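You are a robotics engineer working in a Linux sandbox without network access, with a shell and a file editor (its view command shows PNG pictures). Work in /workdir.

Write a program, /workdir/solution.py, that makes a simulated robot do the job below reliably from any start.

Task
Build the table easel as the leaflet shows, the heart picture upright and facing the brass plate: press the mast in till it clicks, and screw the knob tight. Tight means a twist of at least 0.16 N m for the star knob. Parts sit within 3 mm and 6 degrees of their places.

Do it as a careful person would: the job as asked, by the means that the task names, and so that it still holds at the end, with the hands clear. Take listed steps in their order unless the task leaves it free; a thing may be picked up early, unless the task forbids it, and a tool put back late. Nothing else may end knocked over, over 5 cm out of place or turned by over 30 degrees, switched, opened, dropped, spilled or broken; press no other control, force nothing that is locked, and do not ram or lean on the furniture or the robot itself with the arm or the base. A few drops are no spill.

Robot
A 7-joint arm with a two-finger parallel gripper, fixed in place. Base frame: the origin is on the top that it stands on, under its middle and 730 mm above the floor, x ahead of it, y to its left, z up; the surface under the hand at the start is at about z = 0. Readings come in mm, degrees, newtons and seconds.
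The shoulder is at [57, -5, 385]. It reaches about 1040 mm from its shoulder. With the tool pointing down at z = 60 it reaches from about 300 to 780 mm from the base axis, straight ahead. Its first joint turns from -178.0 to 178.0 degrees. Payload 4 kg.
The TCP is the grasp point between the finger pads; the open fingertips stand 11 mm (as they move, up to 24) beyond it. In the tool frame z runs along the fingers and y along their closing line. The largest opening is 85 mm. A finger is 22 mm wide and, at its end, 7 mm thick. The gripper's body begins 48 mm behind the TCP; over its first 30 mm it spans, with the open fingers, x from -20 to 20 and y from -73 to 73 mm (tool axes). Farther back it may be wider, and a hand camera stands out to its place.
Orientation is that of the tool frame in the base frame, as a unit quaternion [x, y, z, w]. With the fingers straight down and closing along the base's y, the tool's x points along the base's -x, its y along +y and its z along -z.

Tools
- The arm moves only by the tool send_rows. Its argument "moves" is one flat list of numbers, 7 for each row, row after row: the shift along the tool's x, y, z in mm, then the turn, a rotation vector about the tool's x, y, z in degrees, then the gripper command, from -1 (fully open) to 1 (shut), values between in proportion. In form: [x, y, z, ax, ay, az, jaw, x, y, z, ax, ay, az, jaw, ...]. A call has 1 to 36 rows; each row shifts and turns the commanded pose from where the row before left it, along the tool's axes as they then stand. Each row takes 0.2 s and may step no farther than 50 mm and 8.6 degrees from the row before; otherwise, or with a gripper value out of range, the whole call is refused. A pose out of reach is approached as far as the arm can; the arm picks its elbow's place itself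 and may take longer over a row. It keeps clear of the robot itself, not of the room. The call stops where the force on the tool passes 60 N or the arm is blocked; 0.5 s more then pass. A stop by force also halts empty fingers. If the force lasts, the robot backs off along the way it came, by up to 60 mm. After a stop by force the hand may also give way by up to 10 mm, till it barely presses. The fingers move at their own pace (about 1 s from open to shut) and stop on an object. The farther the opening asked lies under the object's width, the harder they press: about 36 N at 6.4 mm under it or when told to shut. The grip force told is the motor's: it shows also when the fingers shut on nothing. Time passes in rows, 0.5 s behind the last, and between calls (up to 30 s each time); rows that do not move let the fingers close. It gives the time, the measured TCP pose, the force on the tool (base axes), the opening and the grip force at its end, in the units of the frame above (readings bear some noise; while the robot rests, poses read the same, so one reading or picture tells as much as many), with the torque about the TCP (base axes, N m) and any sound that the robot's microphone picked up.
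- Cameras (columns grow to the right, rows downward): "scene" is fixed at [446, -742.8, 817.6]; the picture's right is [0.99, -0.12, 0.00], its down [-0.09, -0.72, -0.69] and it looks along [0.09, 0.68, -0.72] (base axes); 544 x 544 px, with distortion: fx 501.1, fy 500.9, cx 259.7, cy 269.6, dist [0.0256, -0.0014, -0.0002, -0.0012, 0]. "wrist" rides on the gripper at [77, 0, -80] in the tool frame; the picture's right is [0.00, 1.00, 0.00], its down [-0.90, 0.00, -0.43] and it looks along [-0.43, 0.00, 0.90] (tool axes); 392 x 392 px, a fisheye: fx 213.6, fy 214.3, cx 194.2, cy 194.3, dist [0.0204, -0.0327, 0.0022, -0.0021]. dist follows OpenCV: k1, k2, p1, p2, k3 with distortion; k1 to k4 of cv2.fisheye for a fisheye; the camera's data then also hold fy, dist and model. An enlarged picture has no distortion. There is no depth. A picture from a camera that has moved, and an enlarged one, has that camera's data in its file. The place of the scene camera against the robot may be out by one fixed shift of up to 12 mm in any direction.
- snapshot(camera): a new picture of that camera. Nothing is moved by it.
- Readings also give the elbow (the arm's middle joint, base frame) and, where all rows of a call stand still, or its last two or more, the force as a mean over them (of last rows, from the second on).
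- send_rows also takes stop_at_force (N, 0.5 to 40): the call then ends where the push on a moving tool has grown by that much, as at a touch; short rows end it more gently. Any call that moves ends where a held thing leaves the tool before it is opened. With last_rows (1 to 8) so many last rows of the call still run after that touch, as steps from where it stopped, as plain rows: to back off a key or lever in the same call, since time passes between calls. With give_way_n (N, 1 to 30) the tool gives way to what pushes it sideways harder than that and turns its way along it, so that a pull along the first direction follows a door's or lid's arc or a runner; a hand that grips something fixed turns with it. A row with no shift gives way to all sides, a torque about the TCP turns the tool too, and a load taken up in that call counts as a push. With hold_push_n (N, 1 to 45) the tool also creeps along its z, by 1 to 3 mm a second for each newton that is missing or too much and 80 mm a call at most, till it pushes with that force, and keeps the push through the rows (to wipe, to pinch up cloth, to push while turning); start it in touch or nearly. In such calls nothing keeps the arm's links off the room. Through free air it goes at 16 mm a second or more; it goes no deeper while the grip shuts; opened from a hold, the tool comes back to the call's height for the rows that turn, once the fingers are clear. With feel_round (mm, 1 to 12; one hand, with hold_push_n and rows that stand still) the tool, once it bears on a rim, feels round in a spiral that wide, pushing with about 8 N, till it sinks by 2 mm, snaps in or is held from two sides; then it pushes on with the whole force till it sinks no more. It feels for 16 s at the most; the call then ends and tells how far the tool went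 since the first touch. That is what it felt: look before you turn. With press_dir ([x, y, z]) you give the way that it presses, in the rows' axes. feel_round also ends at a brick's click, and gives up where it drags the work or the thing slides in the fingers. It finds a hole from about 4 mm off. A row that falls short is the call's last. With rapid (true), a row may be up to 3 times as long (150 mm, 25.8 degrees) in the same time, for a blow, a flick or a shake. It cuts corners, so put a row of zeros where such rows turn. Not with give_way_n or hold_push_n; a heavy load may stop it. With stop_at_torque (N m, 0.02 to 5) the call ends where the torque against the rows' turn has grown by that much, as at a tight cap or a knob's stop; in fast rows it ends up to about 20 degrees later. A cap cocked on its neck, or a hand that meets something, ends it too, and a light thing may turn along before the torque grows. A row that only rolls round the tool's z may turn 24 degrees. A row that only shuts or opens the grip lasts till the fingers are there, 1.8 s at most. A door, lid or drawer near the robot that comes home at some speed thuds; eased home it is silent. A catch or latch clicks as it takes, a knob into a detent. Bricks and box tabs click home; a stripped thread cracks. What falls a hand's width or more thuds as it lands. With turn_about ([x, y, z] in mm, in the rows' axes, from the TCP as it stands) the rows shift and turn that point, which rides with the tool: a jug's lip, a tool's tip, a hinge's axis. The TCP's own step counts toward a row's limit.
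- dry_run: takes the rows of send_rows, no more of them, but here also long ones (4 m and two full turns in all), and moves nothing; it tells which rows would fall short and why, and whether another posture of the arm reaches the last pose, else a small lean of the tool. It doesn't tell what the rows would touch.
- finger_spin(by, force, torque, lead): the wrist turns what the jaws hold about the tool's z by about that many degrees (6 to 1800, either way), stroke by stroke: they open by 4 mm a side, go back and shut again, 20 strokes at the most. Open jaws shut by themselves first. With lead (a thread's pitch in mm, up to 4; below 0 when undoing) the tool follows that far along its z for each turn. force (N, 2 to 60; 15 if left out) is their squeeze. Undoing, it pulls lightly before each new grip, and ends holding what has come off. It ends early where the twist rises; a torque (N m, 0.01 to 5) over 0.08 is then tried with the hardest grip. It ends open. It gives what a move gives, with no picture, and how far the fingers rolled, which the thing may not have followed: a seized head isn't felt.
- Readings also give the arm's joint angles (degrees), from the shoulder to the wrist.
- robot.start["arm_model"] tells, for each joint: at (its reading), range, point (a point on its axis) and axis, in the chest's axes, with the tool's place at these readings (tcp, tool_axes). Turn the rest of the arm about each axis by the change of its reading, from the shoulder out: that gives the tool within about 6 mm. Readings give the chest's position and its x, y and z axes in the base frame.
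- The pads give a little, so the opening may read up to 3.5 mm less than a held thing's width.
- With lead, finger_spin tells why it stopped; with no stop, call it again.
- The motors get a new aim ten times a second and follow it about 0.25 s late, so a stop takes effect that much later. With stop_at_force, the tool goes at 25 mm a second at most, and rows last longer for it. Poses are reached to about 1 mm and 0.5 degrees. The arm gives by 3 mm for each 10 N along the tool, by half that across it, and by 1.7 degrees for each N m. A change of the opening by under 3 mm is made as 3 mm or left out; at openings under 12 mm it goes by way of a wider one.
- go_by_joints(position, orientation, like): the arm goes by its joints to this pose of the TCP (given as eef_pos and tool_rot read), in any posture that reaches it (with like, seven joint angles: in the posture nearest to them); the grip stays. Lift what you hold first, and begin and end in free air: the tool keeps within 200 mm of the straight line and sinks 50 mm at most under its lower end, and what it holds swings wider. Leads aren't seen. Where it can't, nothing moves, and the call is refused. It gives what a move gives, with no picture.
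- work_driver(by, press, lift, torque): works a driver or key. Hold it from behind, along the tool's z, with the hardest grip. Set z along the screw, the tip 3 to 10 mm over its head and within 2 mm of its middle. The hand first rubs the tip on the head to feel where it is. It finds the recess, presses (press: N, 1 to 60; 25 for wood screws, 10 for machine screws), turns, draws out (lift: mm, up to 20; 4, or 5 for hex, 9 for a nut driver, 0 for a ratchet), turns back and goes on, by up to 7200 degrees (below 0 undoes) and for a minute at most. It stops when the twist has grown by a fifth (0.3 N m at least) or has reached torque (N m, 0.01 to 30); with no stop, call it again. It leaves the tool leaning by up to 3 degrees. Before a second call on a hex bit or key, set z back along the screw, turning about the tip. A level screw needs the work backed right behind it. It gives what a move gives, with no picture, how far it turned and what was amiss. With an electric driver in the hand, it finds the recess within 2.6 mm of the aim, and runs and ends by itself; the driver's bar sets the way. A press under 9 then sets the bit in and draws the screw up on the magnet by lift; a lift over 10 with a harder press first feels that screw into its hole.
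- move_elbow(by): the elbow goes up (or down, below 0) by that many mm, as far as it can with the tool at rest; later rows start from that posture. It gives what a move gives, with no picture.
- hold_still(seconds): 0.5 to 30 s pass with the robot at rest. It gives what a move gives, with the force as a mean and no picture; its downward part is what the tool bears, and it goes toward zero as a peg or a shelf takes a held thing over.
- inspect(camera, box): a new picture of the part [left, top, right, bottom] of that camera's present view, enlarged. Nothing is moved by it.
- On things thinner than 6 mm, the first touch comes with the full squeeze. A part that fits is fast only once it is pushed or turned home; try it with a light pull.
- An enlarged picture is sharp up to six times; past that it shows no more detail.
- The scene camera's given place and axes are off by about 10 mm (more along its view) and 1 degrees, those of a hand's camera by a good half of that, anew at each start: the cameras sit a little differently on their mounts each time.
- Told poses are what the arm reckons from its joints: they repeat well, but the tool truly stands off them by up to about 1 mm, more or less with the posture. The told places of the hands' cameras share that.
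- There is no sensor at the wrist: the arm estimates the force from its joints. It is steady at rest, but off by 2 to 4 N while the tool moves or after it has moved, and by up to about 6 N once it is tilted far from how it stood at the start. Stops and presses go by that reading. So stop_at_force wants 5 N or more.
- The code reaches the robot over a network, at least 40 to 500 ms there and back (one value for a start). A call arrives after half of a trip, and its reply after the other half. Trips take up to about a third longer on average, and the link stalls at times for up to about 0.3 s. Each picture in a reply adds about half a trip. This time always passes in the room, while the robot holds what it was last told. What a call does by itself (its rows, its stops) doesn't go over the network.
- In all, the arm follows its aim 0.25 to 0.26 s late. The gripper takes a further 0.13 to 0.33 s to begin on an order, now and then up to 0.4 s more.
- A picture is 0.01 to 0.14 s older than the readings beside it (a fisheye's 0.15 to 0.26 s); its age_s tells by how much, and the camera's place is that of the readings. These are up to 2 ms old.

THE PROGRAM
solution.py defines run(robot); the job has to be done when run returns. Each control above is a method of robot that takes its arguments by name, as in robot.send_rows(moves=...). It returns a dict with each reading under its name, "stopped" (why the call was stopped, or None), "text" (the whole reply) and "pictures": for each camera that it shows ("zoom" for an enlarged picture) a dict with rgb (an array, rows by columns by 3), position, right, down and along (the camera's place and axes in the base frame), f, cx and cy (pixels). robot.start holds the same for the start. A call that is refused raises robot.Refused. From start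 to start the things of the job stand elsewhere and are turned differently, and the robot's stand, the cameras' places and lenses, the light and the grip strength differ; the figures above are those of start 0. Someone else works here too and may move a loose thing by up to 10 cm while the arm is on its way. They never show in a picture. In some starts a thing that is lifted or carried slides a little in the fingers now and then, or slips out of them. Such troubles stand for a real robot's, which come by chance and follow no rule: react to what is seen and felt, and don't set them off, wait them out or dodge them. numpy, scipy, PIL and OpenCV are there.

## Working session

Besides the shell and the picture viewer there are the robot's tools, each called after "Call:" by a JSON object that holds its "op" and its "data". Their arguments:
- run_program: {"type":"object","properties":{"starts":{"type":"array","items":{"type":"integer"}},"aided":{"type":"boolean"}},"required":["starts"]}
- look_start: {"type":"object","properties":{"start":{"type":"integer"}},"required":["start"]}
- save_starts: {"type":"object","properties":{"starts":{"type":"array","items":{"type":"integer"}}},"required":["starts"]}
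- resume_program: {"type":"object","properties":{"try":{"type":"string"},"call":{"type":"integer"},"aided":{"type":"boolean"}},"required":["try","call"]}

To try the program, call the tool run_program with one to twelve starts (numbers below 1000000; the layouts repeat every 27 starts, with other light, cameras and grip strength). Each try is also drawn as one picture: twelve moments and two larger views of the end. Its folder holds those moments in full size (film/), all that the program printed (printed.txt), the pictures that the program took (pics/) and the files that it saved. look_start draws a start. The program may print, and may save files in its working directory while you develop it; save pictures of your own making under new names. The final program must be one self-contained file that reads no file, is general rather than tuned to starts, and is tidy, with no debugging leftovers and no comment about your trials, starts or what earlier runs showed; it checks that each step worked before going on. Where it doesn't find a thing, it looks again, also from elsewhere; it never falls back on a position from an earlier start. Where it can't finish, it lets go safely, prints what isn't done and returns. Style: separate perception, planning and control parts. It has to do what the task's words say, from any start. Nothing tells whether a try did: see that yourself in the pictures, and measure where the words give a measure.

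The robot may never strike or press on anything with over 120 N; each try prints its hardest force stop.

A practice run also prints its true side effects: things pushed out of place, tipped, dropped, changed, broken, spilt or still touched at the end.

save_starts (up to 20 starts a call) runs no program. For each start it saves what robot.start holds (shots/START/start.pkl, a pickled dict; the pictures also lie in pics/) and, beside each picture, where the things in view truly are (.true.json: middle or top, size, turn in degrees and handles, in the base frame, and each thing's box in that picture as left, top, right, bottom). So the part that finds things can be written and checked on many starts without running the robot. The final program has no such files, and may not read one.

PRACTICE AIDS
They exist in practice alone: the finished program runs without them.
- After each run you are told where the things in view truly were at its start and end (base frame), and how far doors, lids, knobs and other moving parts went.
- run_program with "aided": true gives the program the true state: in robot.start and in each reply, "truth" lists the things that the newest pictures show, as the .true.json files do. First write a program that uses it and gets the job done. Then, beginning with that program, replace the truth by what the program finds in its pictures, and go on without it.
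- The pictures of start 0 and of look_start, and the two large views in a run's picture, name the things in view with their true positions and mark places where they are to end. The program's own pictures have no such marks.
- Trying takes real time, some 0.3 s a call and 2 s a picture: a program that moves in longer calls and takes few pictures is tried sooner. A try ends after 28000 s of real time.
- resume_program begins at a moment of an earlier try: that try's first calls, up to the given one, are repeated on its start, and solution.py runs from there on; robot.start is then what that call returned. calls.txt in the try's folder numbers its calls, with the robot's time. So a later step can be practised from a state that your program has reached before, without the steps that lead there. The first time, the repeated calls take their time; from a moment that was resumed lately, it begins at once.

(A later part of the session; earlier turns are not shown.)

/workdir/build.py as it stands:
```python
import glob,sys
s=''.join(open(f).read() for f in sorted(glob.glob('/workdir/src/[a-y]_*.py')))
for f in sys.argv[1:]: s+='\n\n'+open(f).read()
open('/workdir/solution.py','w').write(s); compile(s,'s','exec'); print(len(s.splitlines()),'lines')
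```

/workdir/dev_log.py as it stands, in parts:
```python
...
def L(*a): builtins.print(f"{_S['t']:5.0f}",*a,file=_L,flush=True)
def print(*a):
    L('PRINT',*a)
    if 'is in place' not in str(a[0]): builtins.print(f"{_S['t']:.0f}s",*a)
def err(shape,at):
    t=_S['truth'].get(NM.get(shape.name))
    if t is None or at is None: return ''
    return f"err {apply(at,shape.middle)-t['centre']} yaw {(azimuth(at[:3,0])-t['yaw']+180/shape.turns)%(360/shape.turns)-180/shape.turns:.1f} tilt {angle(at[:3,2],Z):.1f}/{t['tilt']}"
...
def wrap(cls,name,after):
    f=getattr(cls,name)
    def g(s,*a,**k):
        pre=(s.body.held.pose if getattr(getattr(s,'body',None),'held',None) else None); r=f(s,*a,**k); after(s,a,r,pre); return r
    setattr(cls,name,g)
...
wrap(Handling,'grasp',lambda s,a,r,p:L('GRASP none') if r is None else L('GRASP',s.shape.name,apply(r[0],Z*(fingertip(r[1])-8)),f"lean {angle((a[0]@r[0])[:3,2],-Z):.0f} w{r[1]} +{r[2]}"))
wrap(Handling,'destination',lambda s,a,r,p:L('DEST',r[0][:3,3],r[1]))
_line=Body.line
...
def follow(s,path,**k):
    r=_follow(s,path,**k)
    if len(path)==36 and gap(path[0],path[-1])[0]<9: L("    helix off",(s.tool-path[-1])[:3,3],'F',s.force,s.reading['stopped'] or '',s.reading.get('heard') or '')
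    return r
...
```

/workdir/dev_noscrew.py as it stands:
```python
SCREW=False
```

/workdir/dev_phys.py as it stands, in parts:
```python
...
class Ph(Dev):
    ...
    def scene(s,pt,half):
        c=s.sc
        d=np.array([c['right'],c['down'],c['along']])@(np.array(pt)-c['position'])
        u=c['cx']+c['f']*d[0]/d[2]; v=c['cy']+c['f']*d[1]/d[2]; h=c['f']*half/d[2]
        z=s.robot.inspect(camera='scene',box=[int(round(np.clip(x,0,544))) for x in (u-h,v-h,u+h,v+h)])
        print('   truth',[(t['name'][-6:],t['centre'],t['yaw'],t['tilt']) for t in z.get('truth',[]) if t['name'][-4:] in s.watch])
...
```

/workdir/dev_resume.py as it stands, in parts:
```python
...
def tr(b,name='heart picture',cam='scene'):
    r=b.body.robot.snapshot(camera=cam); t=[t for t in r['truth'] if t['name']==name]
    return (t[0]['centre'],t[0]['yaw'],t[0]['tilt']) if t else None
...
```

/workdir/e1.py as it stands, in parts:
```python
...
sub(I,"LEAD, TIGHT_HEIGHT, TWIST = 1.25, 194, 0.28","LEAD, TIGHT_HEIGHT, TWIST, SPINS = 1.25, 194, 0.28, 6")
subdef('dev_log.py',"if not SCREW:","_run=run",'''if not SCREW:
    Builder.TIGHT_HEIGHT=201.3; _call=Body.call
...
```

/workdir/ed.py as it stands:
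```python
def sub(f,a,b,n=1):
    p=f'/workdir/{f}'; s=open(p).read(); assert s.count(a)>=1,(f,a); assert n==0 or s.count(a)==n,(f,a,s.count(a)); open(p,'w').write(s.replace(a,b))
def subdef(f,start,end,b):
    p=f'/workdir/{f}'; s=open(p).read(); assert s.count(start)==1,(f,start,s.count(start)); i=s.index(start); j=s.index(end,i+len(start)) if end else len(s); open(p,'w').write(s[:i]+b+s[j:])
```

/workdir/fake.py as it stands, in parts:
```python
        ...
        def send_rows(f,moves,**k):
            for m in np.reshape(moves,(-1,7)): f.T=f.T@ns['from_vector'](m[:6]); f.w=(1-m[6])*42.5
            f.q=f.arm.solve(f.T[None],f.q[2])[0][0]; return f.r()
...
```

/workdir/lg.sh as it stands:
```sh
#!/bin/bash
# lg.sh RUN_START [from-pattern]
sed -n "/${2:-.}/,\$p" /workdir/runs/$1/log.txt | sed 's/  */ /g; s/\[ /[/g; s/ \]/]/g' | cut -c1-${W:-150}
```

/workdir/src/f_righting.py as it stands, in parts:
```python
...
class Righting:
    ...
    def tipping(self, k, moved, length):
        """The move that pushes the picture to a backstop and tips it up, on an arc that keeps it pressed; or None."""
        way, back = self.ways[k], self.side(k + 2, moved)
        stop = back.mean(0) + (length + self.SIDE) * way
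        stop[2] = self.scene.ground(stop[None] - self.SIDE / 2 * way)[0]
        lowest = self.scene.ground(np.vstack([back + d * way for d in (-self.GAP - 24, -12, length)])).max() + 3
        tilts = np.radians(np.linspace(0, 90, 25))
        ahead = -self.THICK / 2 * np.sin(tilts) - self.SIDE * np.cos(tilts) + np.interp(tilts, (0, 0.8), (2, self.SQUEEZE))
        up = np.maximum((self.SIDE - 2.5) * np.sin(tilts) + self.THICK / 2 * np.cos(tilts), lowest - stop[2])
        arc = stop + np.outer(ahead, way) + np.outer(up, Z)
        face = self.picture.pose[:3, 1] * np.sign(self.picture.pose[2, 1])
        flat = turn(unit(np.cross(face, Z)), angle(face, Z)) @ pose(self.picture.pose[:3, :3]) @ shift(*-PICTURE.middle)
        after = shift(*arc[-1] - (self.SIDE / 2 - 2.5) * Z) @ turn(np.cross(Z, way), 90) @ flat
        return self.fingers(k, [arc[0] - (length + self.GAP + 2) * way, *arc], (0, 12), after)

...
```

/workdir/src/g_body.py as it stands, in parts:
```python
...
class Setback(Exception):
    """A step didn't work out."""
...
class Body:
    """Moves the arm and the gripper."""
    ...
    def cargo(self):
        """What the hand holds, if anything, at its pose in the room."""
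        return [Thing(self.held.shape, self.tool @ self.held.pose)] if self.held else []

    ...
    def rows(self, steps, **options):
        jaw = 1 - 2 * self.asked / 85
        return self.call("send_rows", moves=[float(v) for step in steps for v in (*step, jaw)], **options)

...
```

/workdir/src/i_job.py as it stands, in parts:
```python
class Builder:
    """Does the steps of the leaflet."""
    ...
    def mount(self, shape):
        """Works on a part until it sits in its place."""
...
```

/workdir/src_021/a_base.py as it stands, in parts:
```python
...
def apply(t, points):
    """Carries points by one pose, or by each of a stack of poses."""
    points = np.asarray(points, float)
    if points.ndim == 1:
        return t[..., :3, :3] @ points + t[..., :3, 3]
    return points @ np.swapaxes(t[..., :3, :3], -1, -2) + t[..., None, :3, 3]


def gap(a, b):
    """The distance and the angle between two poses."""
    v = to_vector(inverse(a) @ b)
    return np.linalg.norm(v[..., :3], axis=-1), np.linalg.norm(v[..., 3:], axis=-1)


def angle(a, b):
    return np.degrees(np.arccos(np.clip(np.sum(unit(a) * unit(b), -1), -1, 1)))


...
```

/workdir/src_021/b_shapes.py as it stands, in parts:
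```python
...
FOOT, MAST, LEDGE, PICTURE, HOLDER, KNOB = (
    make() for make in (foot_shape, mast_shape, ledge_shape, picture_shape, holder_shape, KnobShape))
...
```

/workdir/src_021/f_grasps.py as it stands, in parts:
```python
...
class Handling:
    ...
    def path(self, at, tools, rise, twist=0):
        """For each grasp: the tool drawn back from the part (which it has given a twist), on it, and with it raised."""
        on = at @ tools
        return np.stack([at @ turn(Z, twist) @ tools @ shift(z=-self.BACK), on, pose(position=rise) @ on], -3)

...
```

```bash
cd /workdir; export OMP_NUM_THREADS=1 OPENBLAS_NUM_THREADS=1
python3 - <<'EOF'
from ed import *
sub('dev_log.py',"wrap(Handling,'destination'","""wrap(Righting,'next_move',lambda s,a,r,p:L('MOVE none') if r is None else L('MOVE',len(r.path),r.path[1,:3,3],r.path[2,:3,3],r.path[-2,:3,3],f"lean {angle(r.path[0,:3,2],-Z):.0f} w{r.opening}",apply(r.after,PICTURE.middle)))
def _f(s,a,r,pre):
    p=s.scene.parts[PICTURE].pose; L('  face',p[:3,2],p[:3,1],err(PICTURE,p),_S['truth'].get('easel foot',{}).get('centre'),_S['truth'].get('picture board',{}).get('centre'))
wrap(Eyes,'look_at_face',_f)
wrap(Handling,'destination'""")
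sub('dev_log.py',"    if len(path)==36 and gap(path[0],path[-1])[0]<9:","    if len(path)==24 or len(path)==36 and gap(path[0],path[-1])[0]<9:")
EOF
cat > dev_exp.py <<'EOF'
FROM=('021_start35',32)
def EXP(b):
    b.body.asked=20; b.mount(PICTURE); print('done',tr(b))
EOF
python3 build.py dev_resume.py dev_exp.py dev_log.py
```

```text
2045 lines
```

Call:
{"op": "resume_program", "data": {"try": "021_start35", "call": 106, "aided": true}}

```text
start 35: the program ran to its end; ended at 485 s after 85 calls; force stops 0; side effects: none; picture: runs/022_start35/film.png
truly, at the start (base frame, mm): easel foot middle [627.0, 44.0, 26.0], turned 165.0 degrees; easel ledge middle [416.0, -54.0, 18.0], turned 166.0 degrees; heart picture middle [836.0, 202.0, 68.0], turned 37.0 degrees; top holder middle [748.0, 235.0, 18.0], turned 173.0 degrees; easel mast middle [484.0, -153.0, 95.0], turned 54.0 degrees; star knob middle [438.0, -202.0, 20.0], turned 27.0 degrees; mast board middle [406.0, -134.0, 17.0], turned 54.0 degrees
truly, at the end (base frame, mm): easel foot middle [626.0, 42.0, 26.0], turned 164.0 degrees; easel ledge middle [624.0, 33.0, 61.0], turned 163.0 degrees; heart picture middle [628.0, 44.0, 123.0], turned 164.0 degrees; top holder middle [749.0, 233.0, 18.0], turned 168.0 degrees; easel mast middle [621.0, 23.0, 116.0], turned -16.0 degrees; star knob middle [438.0, -202.0, 20.0], turned 27.0 degrees; easel leaflet middle [414.0, 349.0, 133.0], turned 53.0 degrees; picture board middle [804.0, 276.0, 15.0], turned 37.0 degrees; mast board middle [406.0, -134.0, 17.0], turned 54.0 degrees
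358s The picture: it slipped out of the fingers.
482s done ([628.0, 44.0, 123.0], 164.0, 0)
```

```bash
cd /workdir; W=170 ./lg.sh 022_start35 | head -70
```

```text
 0 GRASP none
 282 search picture n=1 v0 0.49 [715. 149.1 13.1] err [2. -0.9 -1.9] yaw -0.0 tilt 86.6/86 1s
 282 GRASP none
 282 MOVE 4 [638.7 170.9 18.9] [659.8 164.9 18.9] [659.8 164.9 18.9] lean 0 w70 [726.6 145.8 13.1]
 294 swing [638. 171. 68.] [15. 61. -3. 71. 3. 48. 145.] dq 3.0 
 298 line 49 8.0 off [0.1 -0.1 0.2] 0.3 F [0.2 -1.5 0.7] 
 300 line 22 8.0 off [0.3 -0.5 0.5] 0.3 F [0.2 -1.1 -1.] 
 304 swing [730. 137. 222.] [11. 63. -1. 36. 1. 82. 128.] dq 1.0 
 306 search picture n=1 v1 0.47 [727.5 145. 14.2] err [1.5 -0. -0.8] yaw -0.3 tilt 85.4/86 1s
 306 MOVE 28 [749.4 221.2 25.9] [744.4 203.8 25.9] [712.6 93.3 128.4] lean 0 w70 [709.5 82.7 56.6]
 312 swing [750. 222. 76.] [18. 82. 2. 20. -2. 79. 57.] dq 2.0 
 316 line 50 8.0 off [-0.4 -0.3 -0.1] 0.1 F [0.2 0.1 0.7] 
 318 line 18 off [0.1 3.6 0.2] 0.6 F [3.3 6.2 0.] 
 323 helix off [-0.6 0.1 -0.7] F [-1.7 0.7 -1.3] 
 333 swing [730. -6. 245.] [-12. 70. 2. 21. -28. 99. -69.] dq 2.0 
 334 search picture n=1 v2 0.41 [709.8 85.3 56.6] err [1.8 0.3 -2.4] yaw -0.2 tilt 11.3/11 1s
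 334 face [-0. -0.2 1.] [0.3 0.9 0.2] err [1.8 0.3 -2.4] yaw -0.2 tilt 11.3/11 [627.0, 43.0, 26.0] [803.0, 277.0, 15.0]
 334 search picture n=1 v3 0.41 [709.8 85.2 56.6] err [1.8 0.2 -2.4] yaw -0.2 tilt 11.3/11 1s
 334 GRASP picture [39. 0. 83.5] lean 11 w16 +32
 341 swing [742. 51. 181.] [-1. 61. -0. 48. -11. 69. -11.] dq 1.0 
 344 search picture n=1 v4 0.52 [710.3 84.3 57.4] err [2.3 -0.7 -1.6] yaw -0.4 tilt 11.3/11 1s
 344 GRASP picture [39. 0. 83.5] lean 11 w16 +32
 353 grip 16.0 43.5 [0.0, 0.7, -1.4] 
 358 PRINT The picture: it slipped out of the fingers.
 361 swing [733. 73. 336.] [6. 60. 1. 20. -1. 99. -46.] dq 1.0 
 363 search picture n=1 v5 0.43 [732.7 159.8 21.6] err [1.7 -1.2 -3.4] yaw -0.5 tilt 75.3/75 4s
 363 GRASP none
 369 swing [721. 175. 192.] [15. 64. 1. 39. -1. 77. -54.] dq 1.0 
 370 search picture n=1 v6 0.47 [732.5 159.4 23.7] err [1.5 -1.6 -1.3] yaw -0.8 tilt 75.3/75 1s
 370 GRASP none
 370 MOVE 28 [754.4 230.6 27.9] [744.6 199.1 27.9] [710.5 89.3 130.4] lean 12 w70 [708.3 82.1 56.6]
 379 swing [754. 230. 128.] [14. 71. -2. 37. -10. 67. 62.] dq 2.0 
 385 line 50 8.0 off [0.8 0.2 0.1] 0.3 F [-0.3 1.2 0.3] 
 387 line 33 off [0.7 5.9 0.8] 0.7 F [0.9 6.9 -0.1] 
 392 helix off [0.7 -0.4 -1.1] F [0.1 0.8 -0.7] 
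 402 swing [697. -8. 245.] [-13. 54. 2. 58. -30. 73. -76.] dq 2.0 
 404 search picture n=1 v7 0.42 [711. 82. 57.4] err [2. -1. -1.6] yaw -0.2 tilt 10.3/10 1s
 404 face [-0. -0.2 1.] [0.3 0.9 0.2] err [2. -1. -1.6] yaw -0.2 tilt 10.3/10 [626.0, 42.0, 26.0] [804.0, 276.0, 15.0]
 404 search picture n=1 v8 0.41 [711.1 82. 57.4] err [2.1 -1. -1.6] yaw -0.3 tilt 10.3/10 1s
 404 GRASP picture [39. 0. 83.5] lean 10 w16 +32
 411 swing [742. 49. 181.] [-0. 61. -0. 47. -10. 69. -12.] dq 0.0 
 414 search picture n=1 v9 0.49 [710.8 82.1 57.3] err [1.8 -0.9 -1.7] yaw -0.2 tilt 10.1/10 1s
 414 GRASP picture [39. 0. 83.5] lean 10 w16 +32
 423 grip 16.0 43.9 [-1.5, -0.7, -0.6] 
 427 in hand v10 [1. 0.1 -3.1 -0. -0.4 0.] 0.41 err [2.3 -2.4 1.6] yaw 0.0 tilt 10.2/10
 427 DEST [628.2 44.3 62.] True
 441 swing [593. 56. 366.] [5. 34. -3. 67. 2. 80. 157.] dq 3.0 
 444 in hand v11 [2.3 0. 2.9 0. 4.4 -0.] 0.41 err [-0.8 -0.6 3.4] yaw 0.6 tilt 4.6/6
 444 easel v12 0.30 err [1.5 -1.2 -1.1] yaw 0.0 tilt 0.1/0 mast [0. 0.1 -0. 0. -0. 0.] ledge [-0. 0.2 0. -0. 0. -0.3]
 444 DEST [628.1 42.6 62.9] True
 449 line 3 8.0 off [-0.8 0.2 -0.4] 0.2 F [-2.5 -0.6 -1.7] 
 457 helix off [-0.8 0.7 4.1] F [-7.4 -1. 7.3] 
 458 in hand v13 [-2.9 -0.3 2. -0. -0.4 -0.] 0.40 err [1.6 -1.9 1.1] yaw -0.2 tilt 1.0/1
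 460 line 7 off [0.3 -1. -5.] 0.5 F [-2.4 -0.8 -2.3] 
 461 line 4 8.0 off [1.3 -1. -3.6] 0.3 F [-0.8 -1.4 -0.3] 
 468 helix off [0.8 -0.1 1.] F [-2.3 -1.7 7.4] 
 470 in hand v14 [-0.7 -0. -0.5 -0. -1.2 0.] 0.41 err [1.6 -1.6 1.] yaw -0.2 tilt 1.3/0
 472 line 9 6.0 off [-0.1 0.4 8.7] 0.7 F [-1.3 -1.1 -0.5] STOP 
 481 swing [608. 132. 310.] [28. 44. 0. 65. 27. 81. 66.] dq 0.0 
 482 search picture n=1 v15 0.40 [628.9 41.6 120.3] err [0.9 -2.4 -2.7] yaw -0.2 tilt 0.6/0 1s
 482 face [-0. 0. 1.] [-0.3 -1. 0.] err [0.9 -2.4 -2.7] yaw -0.2 tilt 0.6/0 [626.0, 42.0, 26.0] [804.0, 276.0, 15.0]
 482 easel v16 0.26 err [1.7 -0.7 -1.5] yaw -0.3 tilt 0.1/0 mast [0. 0. -0. -0. 0. -0.] ledge [-0.1 -0.2 -0. 0. 0.1 -0.5]
 482 sits v17 True [-1.2 0.4 -0.9 -0.5 0.1 -0.2] 0.43 err [0.9 -1.8 -2.9] yaw -0.6 tilt 0.6/0
 482 PRINT done ([628.0, 44.0, 123.0], 164.0, 0)
```

View /workdir/runs/022_start35/film.png

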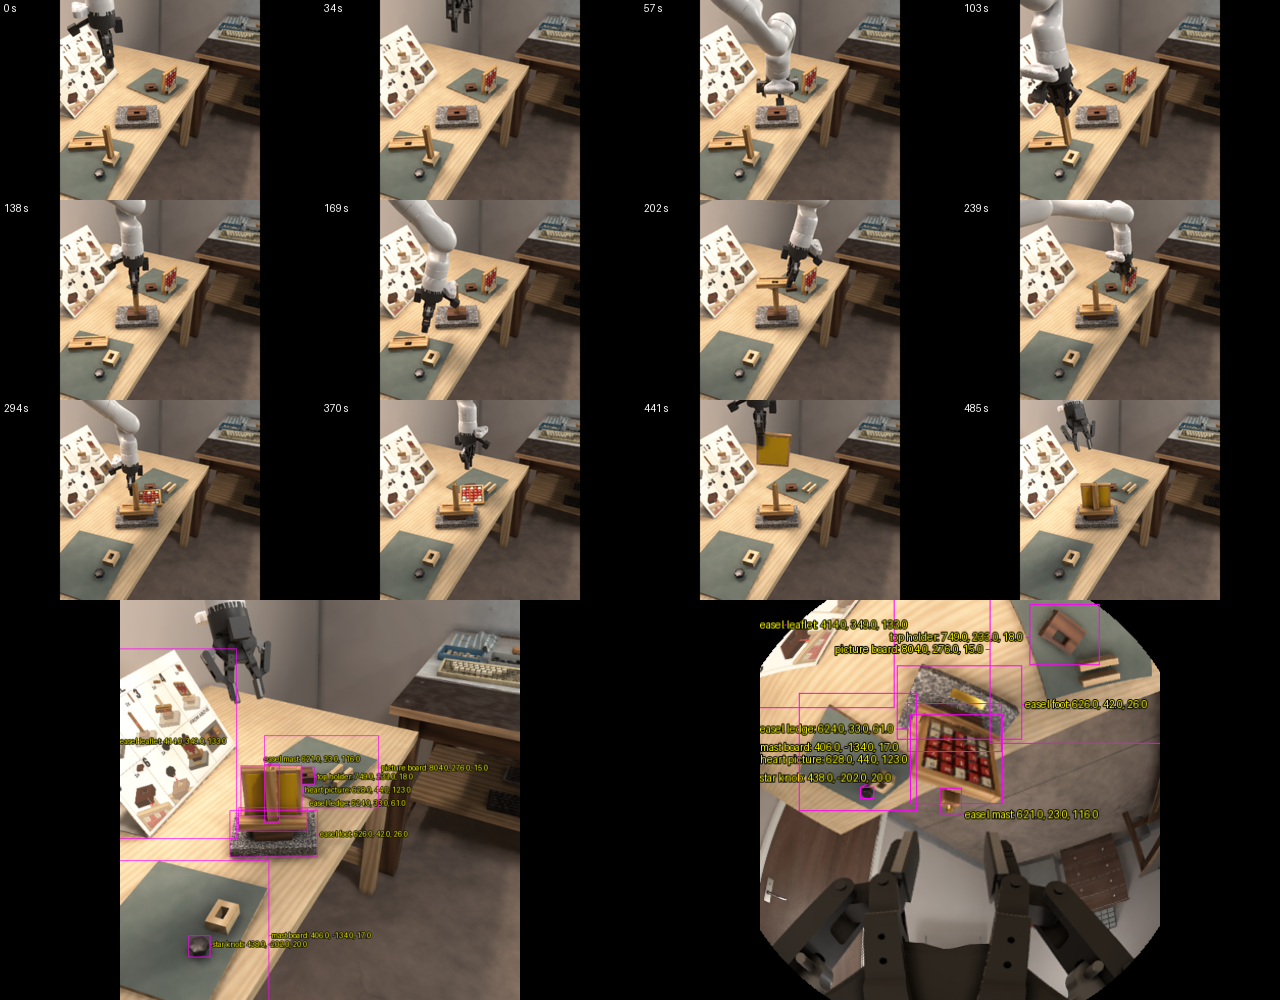

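```bash
cd /workdir; export OMP_NUM_THREADS=1 OPENBLAS_NUM_THREADS=1
python3 - <<'EOF'
from ed import *
sub('src/f_righting.py','np.interp(tilts, (0, 0.8), (2, self.SQUEEZE))','np.interp(tilts, (0, 0.8, 1.6), (2, self.SQUEEZE, -1))')
EOF
cat > dev_drop.py <<'EOF'
# ---- development: lets go of parts on the way, to exercise the recovery ----
_D={'rng':None,'left':None}
_swing=Body.swing
def swing(s,posture,splits=2):
    if _D['rng'] is None: _D['rng']=np.random.default_rng(int(s.robot.start['pictures']['scene']['rgb'].sum())); _D['left']=dict(DROPS)
    if s.held and _D['left'].get(s.held.shape.name,0)>0:
        _D['left'][s.held.shape.name]-=1; f=_D['rng'].uniform(-.25,1)
        if f>0.03: _swing(s,s.posture+f*(posture-s.posture))
        L('DROP',s.held.shape.name,round(f,2),s.cargo[0].middle)
        s.robot.send_rows(moves=[0.]*6+[1-2*min(85,s.held_width+10)/85]); s.rows([np.zeros(6)])
    return _swing(s,posture,splits)
Body.swing=swing
_mount=Builder.mount
def mount(s,shape):
    if shape.name==globals().get('STOP_AT'): raise Setback('stop')
    return _mount(s,shape)
Builder.mount=mount
EOF
echo "DROPS={'picture':2}; STOP_AT='top holder'" > dev_cfg.py
python3 build.py dev_noscrew.py dev_cfg.py dev_drop.py dev_log.py
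```

```text
2041 lines
```

Call:
{"op": "run_program", "data": {"starts": [36,37,38,40,41,42,43,45], "aided": true}}

```text
start 36: the program ran to its end; ended at 372 s after 114 calls; force stops 0; side effects: none; picture: runs/023_start36/film.png
truly, at the start (base frame, mm): easel foot middle [452.0, 42.0, 26.0], turned 8.0 degrees; easel ledge middle [205.0, -65.0, 18.0], turned -134.0 degrees; heart picture middle [707.0, 196.0, 68.0], turned 56.0 degrees; top holder middle [593.0, 133.0, 16.0], turned 81.0 degrees; easel mast middle [314.0, -225.0, 95.0], turned 39.0 degrees; star knob middle [378.0, -88.0, 11.0], turned -159.0 degrees; easel leaflet middle [312.0, 296.0, 133.0], turned 43.0 degrees
truly, at the end (base frame, mm): easel foot middle [452.0, 42.0, 26.0], turned 8.0 degrees; easel ledge middle [673.0, 233.0, 18.0], turned 74.0 degrees; heart picture middle [725.0, 195.0, 68.0], turned 60.0 degrees; top holder middle [603.0, 120.0, 14.0], turned 59.0 degrees; easel mast middle [449.0, 62.0, 116.0], turned 8.0 degrees; star knob middle [378.0, -88.0, 11.0], turned -159.0 degrees; picture board middle [666.0, 252.0, 15.0], turned 60.0 degrees; easel leaflet middle [312.0, 296.0, 133.0], turned 43.0 degrees
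275s The ledge: the fingers didn't shut on it.
336s The ledge: there is no place to put it.
336s The ledge: there is no place to put it.
336s The ledge: there is no place to put it.
336s The ledge: there is no place to put it.
336s The ledge: there is no place to put it.
336s The ledge: there is no place to put it.
336s The ledge: there is no place to put it.
336s The ledge: there is no place to put it.
336s Giving up: the ledge could not be fitted. Not done: ledge, picture, top holder, star knob.

start 37: the program ran to its end; ended at 926 s after 327 calls; force stops 0; side effects: easel picture on the floor; picture: runs/023_start37/film.png
truly, at the start (base frame, mm): easel foot middle [542.0, -3.0, 26.0], turned 118.0 degrees; easel ledge middle [209.0, -120.0, 18.0], turned -41.0 degrees; heart picture middle [766.0, 149.0, 68.0], turned 19.0 degrees; top holder middle [805.0, 234.0, 18.0], turned -18.0 degrees; easel mast middle [354.0, -185.0, 95.0], turned 47.0 degrees; star knob middle [425.0, -144.0, 20.0], turned -41.0 degrees; mast board middle [279.0, -155.0, 17.0], turned 47.0 degrees; easel leaflet middle [306.0, 255.0, 133.0], turned 52.0 degrees; picture board middle [759.0, 231.0, 15.0], turned 19.0 degrees
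truly, at the end (base frame, mm): easel foot middle [542.0, -3.0, 26.0], turned 118.0 degrees; easel ledge middle [533.0, -7.0, 61.0], turned 118.0 degrees; top holder middle [805.0, 234.0, 18.0], turned -18.0 degrees; easel mast middle [524.0, -12.0, 116.0], turned 118.0 degrees; star knob middle [425.0, -144.0, 20.0], turned -41.0 degrees; mast board middle [279.0, -155.0, 17.0], turned 47.0 degrees; picture board middle [759.0, 231.0, 15.0], turned 19.0 degrees
265s The picture: it slipped out of the fingers.
548s The picture: it keeps showing elsewhere.
584s The picture: the fingers didn't shut on it.
641s The picture: it keeps showing elsewhere.
684s The picture: the fingers didn't shut on it.
739s The picture: it keeps showing elsewhere.
767s The picture: the fingers didn't shut on it.
818s The picture: the fingers didn't shut on it.
840s The picture: the fingers didn't shut on it.
923s The picture: it keeps showing elsewhere.
923s Giving up: the picture could not be fitted. Not done: picture, top holder, star knob.

start 38: the program ran to its end; ended at 1233 s after 417 calls; force stops 0; side effects: easel picture on the floor; picture: runs/023_start38/film.png
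truly, at the start (base frame, mm): easel foot middle [576.0, 127.0, 26.0], turned -145.0 degrees; easel ledge middle [291.0, -17.0, 18.0], turned -96.0 degrees; heart picture middle [822.0, 214.0, 68.0], turned 43.0 degrees; top holder middle [635.0, 330.0, 15.0], turned -135.0 degrees; easel mast middle [414.0, -97.0, 95.0], turned 42.0 degrees; star knob middle [337.0, -175.0, 20.0], turned 77.0 degrees; mast board middle [342.0, -62.0, 17.0], turned 42.0 degrees
truly, at the end (base frame, mm): easel foot middle [576.0, 127.0, 26.0], turned -145.0 degrees; easel ledge middle [582.0, 120.0, 61.0], turned -145.0 degrees; top holder middle [635.0, 330.0, 15.0], turned -135.0 degrees; easel mast middle [587.0, 111.0, 116.0], turned 35.0 degrees; star knob middle [337.0, -175.0, 20.0], turned 77.0 degrees; picture board middle [782.0, 286.0, 15.0], turned 43.0 degrees; easel leaflet middle [341.0, 369.0, 133.0], turned 29.0 degrees
229s The picture: it slipped out of the fingers.
461s The picture: the fingers didn't shut on it.
499s The picture: the fingers didn't shut on it.
534s The picture: it keeps showing elsewhere.
584s The picture: the fingers didn't shut on it.
705s The picture: it keeps showing elsewhere.
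753s The picture: the fingers didn't shut on it.
1057s The picture: it keeps showing elsewhere.
1176s The picture: the fingers didn't shut on it.
1232s The picture: the fingers didn't shut on it.
1232s Giving up: the picture could not be fitted. Not done: picture, top holder, star knob.

start 40: the program ran to its end; ended at 3722 s after 978 calls; force stops 0; side effects: easel ledge on the floor; easel ledge was dropped, not set down; picture: runs/023_start40/film.png
truly, at the start (base frame, mm): easel foot middle [628.0, 83.0, 26.0], turned -176.0 degrees; easel ledge middle [412.0, -61.0, 18.0], turned -27.0 degrees; heart picture middle [869.0, 210.0, 68.0], turned 46.0 degrees; top holder middle [721.0, 237.0, 18.0], turned -21.0 degrees; easel mast middle [485.0, -164.0, 95.0], turned 54.0 degrees; star knob middle [370.0, -133.0, 20.0], turned -180.0 degrees; mast board middle [406.0, -145.0, 17.0], turned 54.0 degrees
truly, at the end (base frame, mm): easel foot middle [628.0, 83.0, 26.0], turned -176.0 degrees; easel ledge middle [1306.0, -223.0, -721.0], turned -156.0 degrees; heart picture middle [869.0, 210.0, 68.0], turned 46.0 degrees; top holder middle [721.0, 237.0, 18.0], turned -21.0 degrees; easel mast middle [629.0, 63.0, 116.0], turned 4.0 degrees; star knob middle [370.0, -133.0, 20.0], turned -180.0 degrees; easel leaflet middle [398.0, 239.0, 133.0], turned 47.0 degrees
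185s The ledge: it slipped out of the fingers.
232s The ledge: it slipped out of the fingers.
638s The ledge: it slipped out of the fingers.
1607s The ledge: it keeps showing elsewhere.
2443s The ledge: the ledge is nowhere to be seen.
2733s The ledge: the ledge is nowhere to be seen.
3689s The ledge: it keeps showing elsewhere.
3689s Giving up: the ledge could not be fitted. Not done: ledge, picture, top holder, star knob.

start 41: the program ran to its end; ended at 859 s after 365 calls; force stops 0; side effects: none; picture: runs/023_start41/film.png
truly, at the start (base frame, mm): easel foot middle [475.0, 47.0, 26.0], turned -110.0 degrees; easel ledge middle [206.0, -164.0, 18.0], turned 24.0 degrees; heart picture middle [769.0, 170.0, 68.0], turned 56.0 degrees; top holder middle [560.0, 244.0, 15.0], turned 171.0 degrees; easel mast middle [304.0, -205.0, 95.0], turned 35.0 degrees; star knob middle [247.0, -241.0, 20.0], turned -54.0 degrees; picture board middle [714.0, 231.0, 15.0], turned 56.0 degrees; easel leaflet middle [272.0, 269.0, 133.0], turned 39.0 degrees
truly, at the end (base frame, mm): easel foot middle [475.0, 47.0, 26.0], turned -110.0 degrees; easel ledge middle [463.0, -71.0, 28.0], turned 68.0 degrees; heart picture middle [769.0, 170.0, 68.0], turned 56.0 degrees; top holder middle [560.0, 244.0, 15.0], turned 171.0 degrees; easel mast middle [493.0, 40.0, 116.0], turned 71.0 degrees; star knob middle [247.0, -241.0, 20.0], turned -54.0 degrees; mast board middle [236.0, -161.0, 17.0], turned 35.0 degrees
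216s The ledge: the hand met something on the way to it.
245s The ledge: it slipped out of the fingers.
385s The ledge: it keeps showing elsewhere.
470s The ledge: it keeps showing elsewhere.
554s The ledge: it keeps showing elsewhere.
638s The ledge: it keeps showing elsewhere.
722s The ledge: it keeps showing elsewhere.
858s The ledge: the fingers didn't shut on it.
858s Giving up: the ledge could not be fitted. Not done: ledge, picture, top holder, star knob.

start 42: the program ran to its end; ended at 682 s after 276 calls; force stops 0; side effects: easel picture on the floor; easel picture was dropped, not set down; picture: runs/023_start42/film.png
truly, at the start (base frame, mm): easel foot middle [361.0, 311.0, 26.0], turned -18.0 degrees; easel ledge middle [560.0, 260.0, 18.0], turned -47.0 degrees; heart picture middle [73.0, 476.0, 68.0], turned -179.0 degrees; top holder middle [29.0, 397.0, 18.0], turned -139.0 degrees; easel mast middle [648.0, 419.0, 95.0], turned 161.0 degrees; star knob middle [767.0, 333.0, 20.0], turned -121.0 degrees; easel leaflet middle [435.0, 36.0, 133.0], turned -172.0 degrees; mast board middle [653.0, 338.0, 17.0], turned 161.0 degrees
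truly, at the end (base frame, mm): easel foot middle [361.0, 311.0, 26.0], turned -18.0 degrees; easel ledge middle [365.0, 320.0, 61.0], turned -18.0 degrees; heart picture middle [375.0, 545.0, -722.0], turned 53.0 degrees; top holder middle [29.0, 397.0, 18.0], turned -139.0 degrees; easel mast middle [368.0, 330.0, 116.0], turned 162.0 degrees; star knob middle [767.0, 333.0, 20.0], turned -121.0 degrees; easel leaflet middle [435.0, 36.0, 133.0], turned -172.0 degrees; mast board middle [652.0, 338.0, 17.0], turned 161.0 degrees; picture board middle [54.0, 396.0, 15.0], turned -179.0 degrees
259s The picture: it slipped out of the fingers.
345s The picture: the fingers didn't shut on it.
371s The picture: the fingers didn't shut on it.
391s The picture: the fingers didn't shut on it.
427s The picture: the fingers didn't shut on it.
479s The picture: it keeps showing elsewhere.
551s The picture: it keeps showing elsewhere.
604s The picture: the fingers didn't shut on it.
610s The picture: there is no way to take it.
680s The picture: the fingers didn't shut on it.
680s Giving up: the picture could not be fitted. Not done: picture, top holder, star knob.

start 43: the program ran to its end; ended at 772 s after 310 calls; force stops 0; side effects: easel picture was dropped, not set down; picture: runs/023_start43/film.png
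truly, at the start (base frame, mm): easel foot middle [370.0, 452.0, 26.0], turned 100.0 degrees; easel ledge middle [288.0, 139.0, 18.0], turned -105.0 degrees; heart picture middle [457.0, 693.0, 68.0], turned 79.0 degrees; top holder middle [315.0, 605.0, 14.0], turned 173.0 degrees; easel mast middle [422.0, 184.0, 95.0], turned 84.0 degrees; star knob middle [404.0, 270.0, 20.0], turned 43.0 degrees; easel leaflet middle [33.0, 526.0, 133.0], turned 104.0 degrees; mast board middle [344.0, 162.0, 17.0], turned 84.0 degrees; picture board middle [382.0, 728.0, 15.0], turned 79.0 degrees
truly, at the end (base frame, mm): easel foot middle [370.0, 452.0, 26.0], turned 100.0 degrees; easel ledge middle [360.0, 451.0, 61.0], turned 102.0 degrees; heart picture middle [446.0, 529.0, 28.0], turned -156.0 degrees; top holder middle [315.0, 605.0, 14.0], turned 173.0 degrees; easel mast middle [350.0, 449.0, 116.0], turned 100.0 degrees; star knob middle [404.0, 270.0, 20.0], turned 43.0 degrees; picture board middle [382.0, 728.0, 15.0], turned 79.0 degrees; easel leaflet middle [33.0, 526.0, 133.0], turned 104.0 degrees; mast board middle [344.0, 162.0, 17.0], turned 84.0 degrees
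256s The picture: it slipped out of the fingers.
289s The picture: the fingers didn't shut on it.
312s The picture: the fingers didn't shut on it.
381s The picture: the fingers didn't shut on it.
420s The picture: the fingers didn't shut on it.
491s The picture: it keeps showing elsewhere.
526s The picture: it slipped out of the fingers.
685s The picture: the fingers didn't shut on it.
731s The picture: the hand met something on the way to it.
771s The picture: the fingers didn't shut on it.
771s Giving up: the picture could not be fitted. Not done: picture, top holder, star knob.

start 45: the program ran to its end; ended at 707 s after 314 calls; force stops 0; side effects: easel picture was dropped, not set down; picture: runs/023_start45/film.png
truly, at the start (base frame, mm): easel foot middle [476.0, -5.0, 26.0], turned -95.0 degrees; easel ledge middle [317.0, -344.0, 18.0], turned -120.0 degrees; heart picture middle [757.0, 127.0, 68.0], turned 62.0 degrees; top holder middle [642.0, 85.0, 18.0], turned 179.0 degrees; easel mast middle [361.0, -258.0, 95.0], turned 62.0 degrees; star knob middle [416.0, -220.0, 20.0], turned -172.0 degrees; easel leaflet middle [318.0, 221.0, 133.0], turned 42.0 degrees; picture board middle [696.0, 182.0, 15.0], turned 62.0 degrees
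truly, at the end (base frame, mm): easel foot middle [476.0, -5.0, 26.0], turned -95.0 degrees; easel ledge middle [486.0, -6.0, 61.0], turned -93.0 degrees; heart picture middle [511.0, 184.0, 14.0], turned 42.0 degrees; top holder middle [642.0, 84.0, 18.0], turned 179.0 degrees; easel mast middle [496.0, -6.0, 116.0], turned 86.0 degrees; star knob middle [416.0, -220.0, 20.0], turned -172.0 degrees; easel leaflet middle [317.0, 222.0, 133.0], turned 42.0 degrees; picture board middle [697.0, 182.0, 15.0], turned 62.0 degrees
247s The picture: it slipped out of the fingers.
307s The picture: the fingers didn't shut on it.
379s The picture: it keeps showing elsewhere.
430s The picture: it keeps showing elsewhere.
462s The picture: the fingers didn't shut on it.
575s The picture: it keeps showing elsewhere.
645s The picture: it slipped out of the fingers.
683s The picture: there is no place to put it.
683s The picture: there is no place to put it.
683s The picture: there is no place to put it.
683s Giving up: the picture could not be fitted. Not done: picture, top holder, star knob.
```

```bash
cd /workdir; W=130 ./lg.sh 023_start36 "mast is in place" | head -48; echo; for s in 37 38 42 43 45; do grep -B1 DROP runs/023_start$s/log.txt | sed 's/  */ /g' | cut -c1-110; done
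```

```text
 128 PRINT The mast is in place.
 128 GRASP ledge [0. 0. 14.] lean 37 w52.8 +24
 155 swing [246. -21. 150.] [40. 44. 28. 128. 0. 45. -147.] dq 0.0 
 158 search ledge n=1 v19 0.50 [205.3 -65.1 17.6] err [0.3 -0.1 -0.4] yaw -0.2 tilt 0.0/0 1s
 158 GRASP ledge [0. 0. 14.] lean 37 w52.8 +24
 176 grip 52.9 35.0 [-0.6, 0.2, 1.1] 
 180 in hand v20 [0.8 -0.8 0.1 -0. -0. 0.] 0.41 err [-0.1 -0.6 0.2] yaw 0.1 tilt 0.1/0
 180 DEST [575. 275. 8.4] False
 203 REFUSED go_by_joints it found no way there; nothing moved
 203 REFUSED go_by_joints it found no way there; nothing moved
 208 swing [240. 58. 187.] [42. 32. 36. 129. -20. 52. -75.] dq 1.0 
 212 swing [318. 166. 147.] [39. 39. 34. 124. -50. 52. -1.] dq 1.0 
 221 swing [553. 258. 112.] [32. 52. 27. 115. -110. 47. 143.] dq 1.0 
 223 in hand v21 [-3.3 -0. 4.3 0. 1.1 -0.] 0.45 err [0. 1.3 0.1] yaw -0.0 tilt 1.1/1
 223 DEST [575. 275. 8.4] False
 235 line 23 5.0 off [0.2 0.2 16.] 0.4 F [0.3 0.2 2.5] STOP 
 238 GRASP ledge [50. 0. 12.] lean 15 w52.8 +32
 253 swing [613. 340. 165.] [35. 75. 2. 20. 5. 98. 26.] dq 2.0 
 256 search ledge n=1 v22 0.57 [574.2 274.9 17.5] err [-0.8 1.9 -0.5] yaw -0.0 tilt 0.1/0 1s
 256 GRASP ledge [50. 0. 12.] lean 15 w52.8 +32
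 271 grip 0.0 25.1 [-1.3, 1.9, 3.2] 
 275 PRINT The ledge: the fingers didn't shut on it.
 275 GRASP ledge [50. 0. 12.] lean 15 w52.8 +32
 289 search ledge n=1 v23 0.05 [546.9 317.4 17.4] err [-117.1 78.4 -0.6] yaw -8.0 tilt 0.0/0 1s
 294 swing [597. 287. 336.] [29. 45. 2. 52. -1. 83. -8.] dq 2.0 
 295 search ledge n=1 v24 0.51 [663.4 239.5 17.5] err [-0.6 0.5 -0.5] yaw -179.9 tilt 180.0/0 3s
 295 GRASP ledge [-50. 0. 6.] lean 7 w52.8 +32
 313 swing [687. 296. 116.] [28. 77. -2. 23. 7. 85. 49.] dq 2.0 
 315 search ledge n=1 v25 0.58 [663.4 240.4 17.7] err [-0.6 1.4 -0.3] yaw -179.9 tilt 180.0/0 1s
 315 GRASP ledge [-50. -0. 6.] lean 8 w52.8 +32
 333 grip 53.2 33.3 [-0.4, 0.0, 2.8] 
 336 in hand v26 [-0.9 -0.7 -2.3 -0. -1.8 0.] 0.37 err [0.2 2.2 1.8] yaw -179.8 tilt 178.3/0
 336 PRINT The ledge: there is no place to put it.
 336 PRINT The ledge: there is no place to put it.
 336 PRINT The ledge: there is no place to put it.
 336 PRINT The ledge: there is no place to put it.
 336 PRINT The ledge: there is no place to put it.
 336 PRINT The ledge: there is no place to put it.
 336 PRINT The ledge: there is no place to put it.
 336 PRINT The ledge: there is no place to put it.
 336 PRINT Giving up: the ledge could not be fitted. Not done: ledge, picture, top holder, star knob.
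 368 line 42 5.0 off [0.8 0.2 33.2] 0.1 F [-0.7 0. 0.6] STOP 

 260 swing [706. 72. 242.] [ 18. 58. 39. 48. -34. 83. -134.] dq 1.0 
 260 DROP picture 0.23 [736.6 97.4 201. ]
 222 DEST [574.5 131. 63.6] True
 225 DROP picture 0.02 [822.5 215.6 157.2]
 255 swing [236. 432. 272.] [ 60. 30. -14. 93. 12. 59. 11.] dq 0.0 
 255 DROP picture 0.45 [237.2 391.6 232.2]
 252 swing [428. 499. 320.] [ 50. 38. 4. 70. -16. 62. -128.] dq 1.0 
 252 DROP picture 0.63 [425.1 543.5 280. ]
--
 521 swing [395. 480. 323.] [54. 42. -1. 60. 0. 78. 46.] dq 1.0 
 521 DROP picture 0.8 [401.7 443.2 281.1]
 243 swing [550. 46. 353.] [ 5. 27. 0. 81. -1. 71. 34.] dq 0.0 
 243 DROP picture 0.78 [520.1 21. 311.4]
--
 641 swing [556. 296. 338.] [ 18. 30. 1. 88. -34. 52. 77.] dq 1.0 
 641 DROP picture 0.66 [563.6 332.6 282.1]
```

View /workdir/runs/023_start36/film.png

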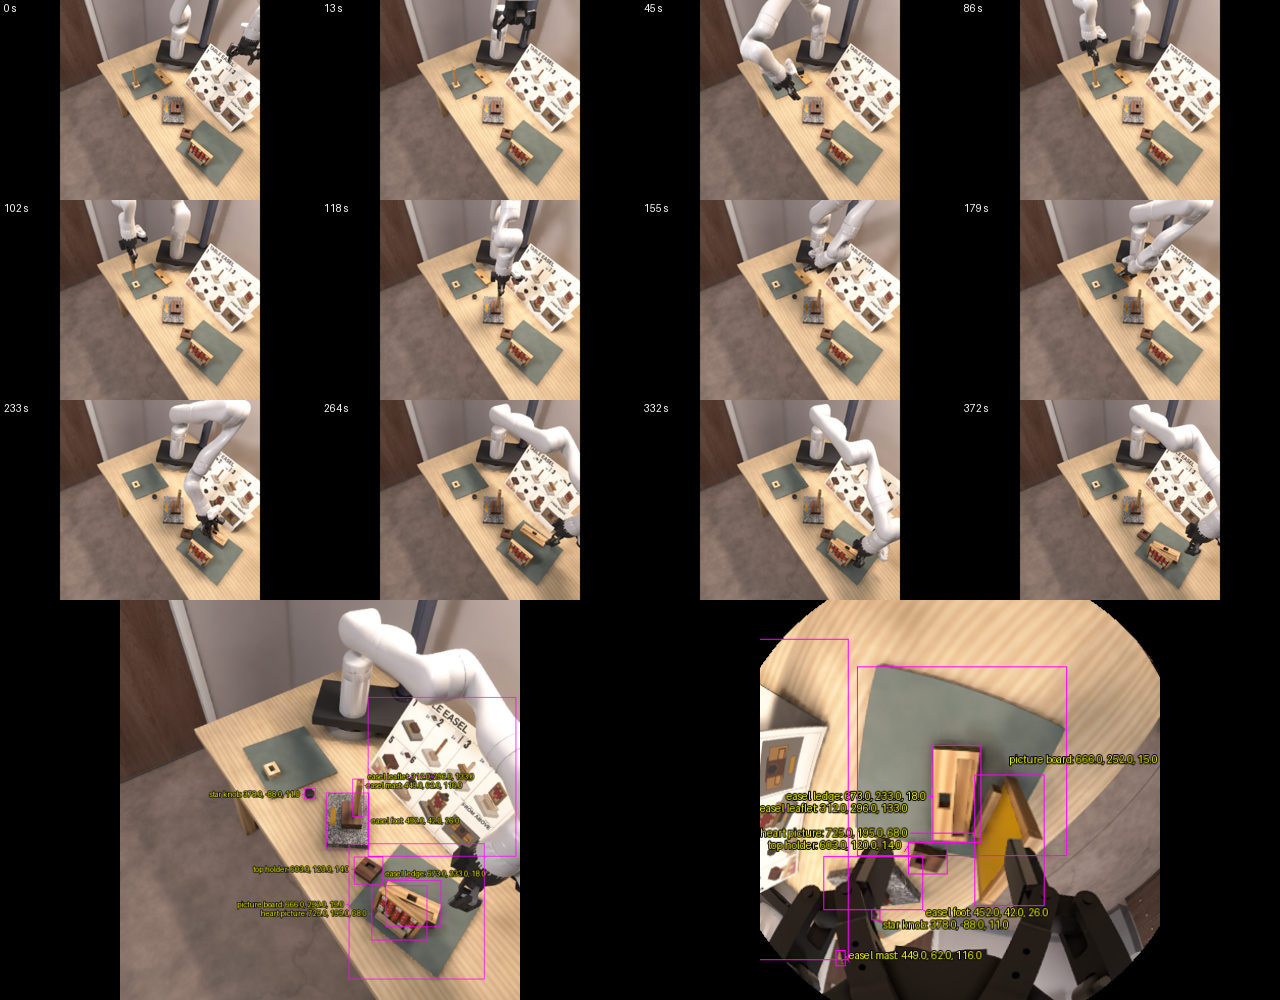

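```bash
cd /workdir; W=125 ./lg.sh 023_start40 "mast is in place" | head -62 | grep -v "swing"; echo; W=125 ./lg.sh 023_start41 "mast is in place" | head -44 | grep -v swing
```

```text
 137 PRINT The mast is in place.
 137 GRASP ledge [50. 0. 12.] lean 15 w52.8 +32
 159 search ledge n=1 v19 0.58 [412. -60.8 18.1] err [0. 0.2 0.1] yaw 0.0 tilt 0.1/0 1s
 159 GRASP ledge [50. 0. 12.] lean 15 w52.8 +32
 172 grip 53.0 38.6 [0.1, -0.3, 1.0] 
 175 in hand v20 [-0.3 0.8 0.3 -0. -0. -0.1] 0.49 err [-0.4 -0.6 0.5] yaw -0.2 tilt 0.4/0
 175 DEST [629.3 74. 52.1] True
 185 PRINT The ledge: it slipped out of the fingers.
 189 search ledge n=1 v21 0.50 [434. -69.9 17.8] err [0. 0.1 -0.2] yaw 0.6 tilt 0.0/0 2s
 189 GRASP ledge [40. 0. 14.] lean 22 w52.8 +32
 204 search ledge n=1 v22 0.57 [434. -70.1 18.] err [-0. -0.1 0.] yaw 0.4 tilt 0.0/0 1s
 204 GRASP ledge [40. 0. 14.] lean 23 w52.8 +32
 220 grip 52.7 39.4 [1.2, -0.1, -0.1] 
 223 in hand v23 [-0.2 0.3 0.1 0. -0. 0.] 0.49 err [-0.2 -0.2 -0.4] yaw 0.6 tilt 0.2/0
 223 DEST [629.3 74. 52.1] True
 232 PRINT The ledge: it slipped out of the fingers.
 236 search ledge n=1 v24 0.46 [463.6 61.6 8.7] err [-0.4 0.6 -0.3] yaw -0.1 tilt 180.0/180 2s
 236 GRASP ledge [0. 0. 6.] lean 15 w52.8 +32
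 258 search ledge n=1 v25 0.60 [463.9 61.6 8.8] err [-0.1 0.6 -0.2] yaw 0.2 tilt 180.0/180 1s
 258 GRASP ledge [0. 0. 6.] lean 15 w52.8 +32
 271 grip 52.7 38.8 [0.4, 1.0, 0.8] 
 274 in hand v26 [0.2 0.3 -0.3 0. -0.3 0.] 0.44 err [-1. -0.2 0.5] yaw -0.1 tilt 179.6/180
 274 DEST [420.5 -257.8 78.8] False
 292 in hand v27 [0.2 0. -0.1 -0. 0.1 0.] 0.38 err [0.1 -0.2 -0.1] yaw 24.8 tilt 90.2/90
 292 DEST [420.5 -257.8 78.8] False
 298 line 16 5.0 off [-0.3 -0.2 8.5] 0.3 F [0.6 -2.3 -2.1] STOP 
 302 GRASP ledge [40. 0. 14.] lean 60 w52.8 +32
 321 search ledge n=1 v28 0.50 [424.3 -249.4 79.1] err [-0.7 0.6 0.1] yaw 88.5 tilt 89.9/90 1s
 321 GRASP ledge [40. 0. 14.] lean 60 w52.8 +32
 332 grip 52.7 39.2 [0.0, 4.0, 0.1] 
 335 in hand v29 [0.1 0.5 0.3 -0. -0.3 -0.] 0.49 err [-0.8 0.1 -0.3] yaw 23.5 tilt 89.8/90
 335 DEST [629.3 74. 52.1] True
 348 in hand v30 [28.7 -0.5 34.2 0. 38.8 0.] 0.32 err [-11.3 -0.8 -37.5] yaw -0.2 tilt 38.3/6
 348 easel v31 0.43 err [-0.3 0.1 -1.] yaw -0.1 tilt 0.1/0 mast [0. -0. 0. 0. 0. -0.1]
 348 DEST [545.5 -42.2 69.8] False
 380 in hand v32 [0. 0.1 -1.5 0. 0.4 -0.] 0.38 err [-16.5 28.4 -10.7] yaw -169.6 tilt 90.6/63
 380 DEST [545.5 -42.2 69.8] False
 386 line 33 5.0 off [0.1 0.1 19.2] 0.3 F [0.6 -0.7 0.3] STOP 
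 389 GRASP ledge [0. 0. 16.] lean 38 w52.8 +32
 402 search ledge n=1 v33 0.15 [511.7 -78. 81.4] err [-41.3 -20. 67.4] yaw 133.6 tilt 104.1/7 1s
 408 search ledge n=1 v34 0.48 [553.2 -58.4 13.6] err [0.2 -0.4 -0.4] yaw 179.6 tilt 171.6/7 2s
 408 GRASP ledge [0. 0. 6.] lean 16 w52.8 +32
 425 search ledge n=1 v35 0.55 [553.3 -57.8 14.] err [0.3 0.2 -0.] yaw 179.8 tilt 171.6/7 1s
 425 GRASP ledge [0. 0. 6.] lean 15 w52.8 +32
 436 grip 53.0 39.3 [0.8, 1.0, 1.1] 
 439 in hand v36 [0.8 0.3 -0.3 0. 0.1 -0.] 0.47 err [-0.6 1.2 0.1] yaw 179.9 tilt 171.9/7
 439 DEST [416. -250. 78.8] False

 186 PRINT The mast is in place.
 186 GRASP ledge [40. 0. 14.] lean 22 w52.8 +24
 204 search ledge n=1 v32 0.55 [206.2 -163.4 19.] err [0.2 0.6 1.] yaw 0.6 tilt 0.1/0 1s
 204 GRASP ledge [50. 0. 12.] lean 15 w52.8 +24
 215 line 85 12.0 off [2. 1.6 8.9] 0.1 F [-1.2 -1.7 2.3] STOP 
 216 PRINT The ledge: the hand met something on the way to it.
 216 GRASP ledge [40. 0. 14.] lean 30 w52.8 +24
 222 search ledge n=1 v33 0.45 [253.6 -118.7 18.6] err [0.6 0.3 0.6] yaw 0.6 tilt 0.1/0 2s
 222 search ledge n=1 v34 0.52 [253.8 -118.6 18.7] err [0.8 0.4 0.7] yaw 0.5 tilt 0.1/0 1s
 222 GRASP ledge [50. 0. 12.] lean 15 w52.8 +32
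 231 search ledge n=1 v35 0.56 [253.4 -118.5 19.1] err [0.4 0.5 1.1] yaw 0.5 tilt 0.1/0 1s
 231 GRASP ledge [50. 0. 12.] lean 15 w52.8 +32
 242 grip 53.0 28.0 [0.4, 0.1, 0.0] 
 245 PRINT The ledge: it slipped out of the fingers.
 250 search ledge n=1 v36 0.44 [254. -117.3 18.1] err [-0. 1.7 0.1] yaw -179.4 tilt 180.0/0 3s
 250 GRASP ledge [0. 0. 4.] lean 22 w52.8 +32
 262 search ledge n=1 v37 0.47 [254.1 -118.2 18.6] err [0.1 0.8 0.6] yaw -179.4 tilt 180.0/0 1s
 262 GRASP ledge [0. 0. 4.] lean 22 w52.8 +32
 272 grip 52.7 28.3 [0.7, -0.6, -0.7] 
 275 in hand v38 [0.2 -0.2 -0.4 -0. 0.1 -0.] 0.39 err [0.6 0.2 0.7] yaw -179.6 tilt 179.8/0
 275 DEST [420.5 -132.8 70.1] False
 282 REFUSED go_by_joints it found no way there; nothing moved
 291 in hand v39 [0.3 -0.1 -0.2 -0. -0.1 0.] 0.37 err [-0.7 -1.1 0.5] yaw -119.4 tilt 90.0/90
 291 DEST [420.5 -132.8 70.1] False
 296 line 24 5.0 off [0.5 -0.4 15.7] 0.3 F [0.7 0.6 0.3] STOP 
 299 GRASP ledge [-40. 0. 16.] lean 37 w52.8 +32
 315 search ledge n=1 v40 0.42 [425.7 -123.3 70.2] err [-0.3 0.7 0.2] yaw 102.4 tilt 90.1/90 2s
 315 GRASP ledge [0. 0. 16.] lean 38 w52.8 +32
 329 search ledge n=1 v41 0.38 [425.4 -124.6 70.7] err [-0.6 -0.6 0.7] yaw 60.3 tilt 89.9/90 1s
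 329 GRASP ledge [-40. 0. 16.] lean 37 w52.8 +32
 343 search ledge n=1 v42 0.42 [425.7 -123.3 70.1] err [-0.3 0.7 0.1] yaw 108.5 tilt 90.1/90 1s
 343 GRASP ledge [0. 0. 16.] lean 38 w52.8 +32
 357 search ledge n=1 v43 0.40 [425.8 -124.7 70.4] err [-0.2 -0.7 0.4] yaw 82.6 tilt 89.9/90 1s
```

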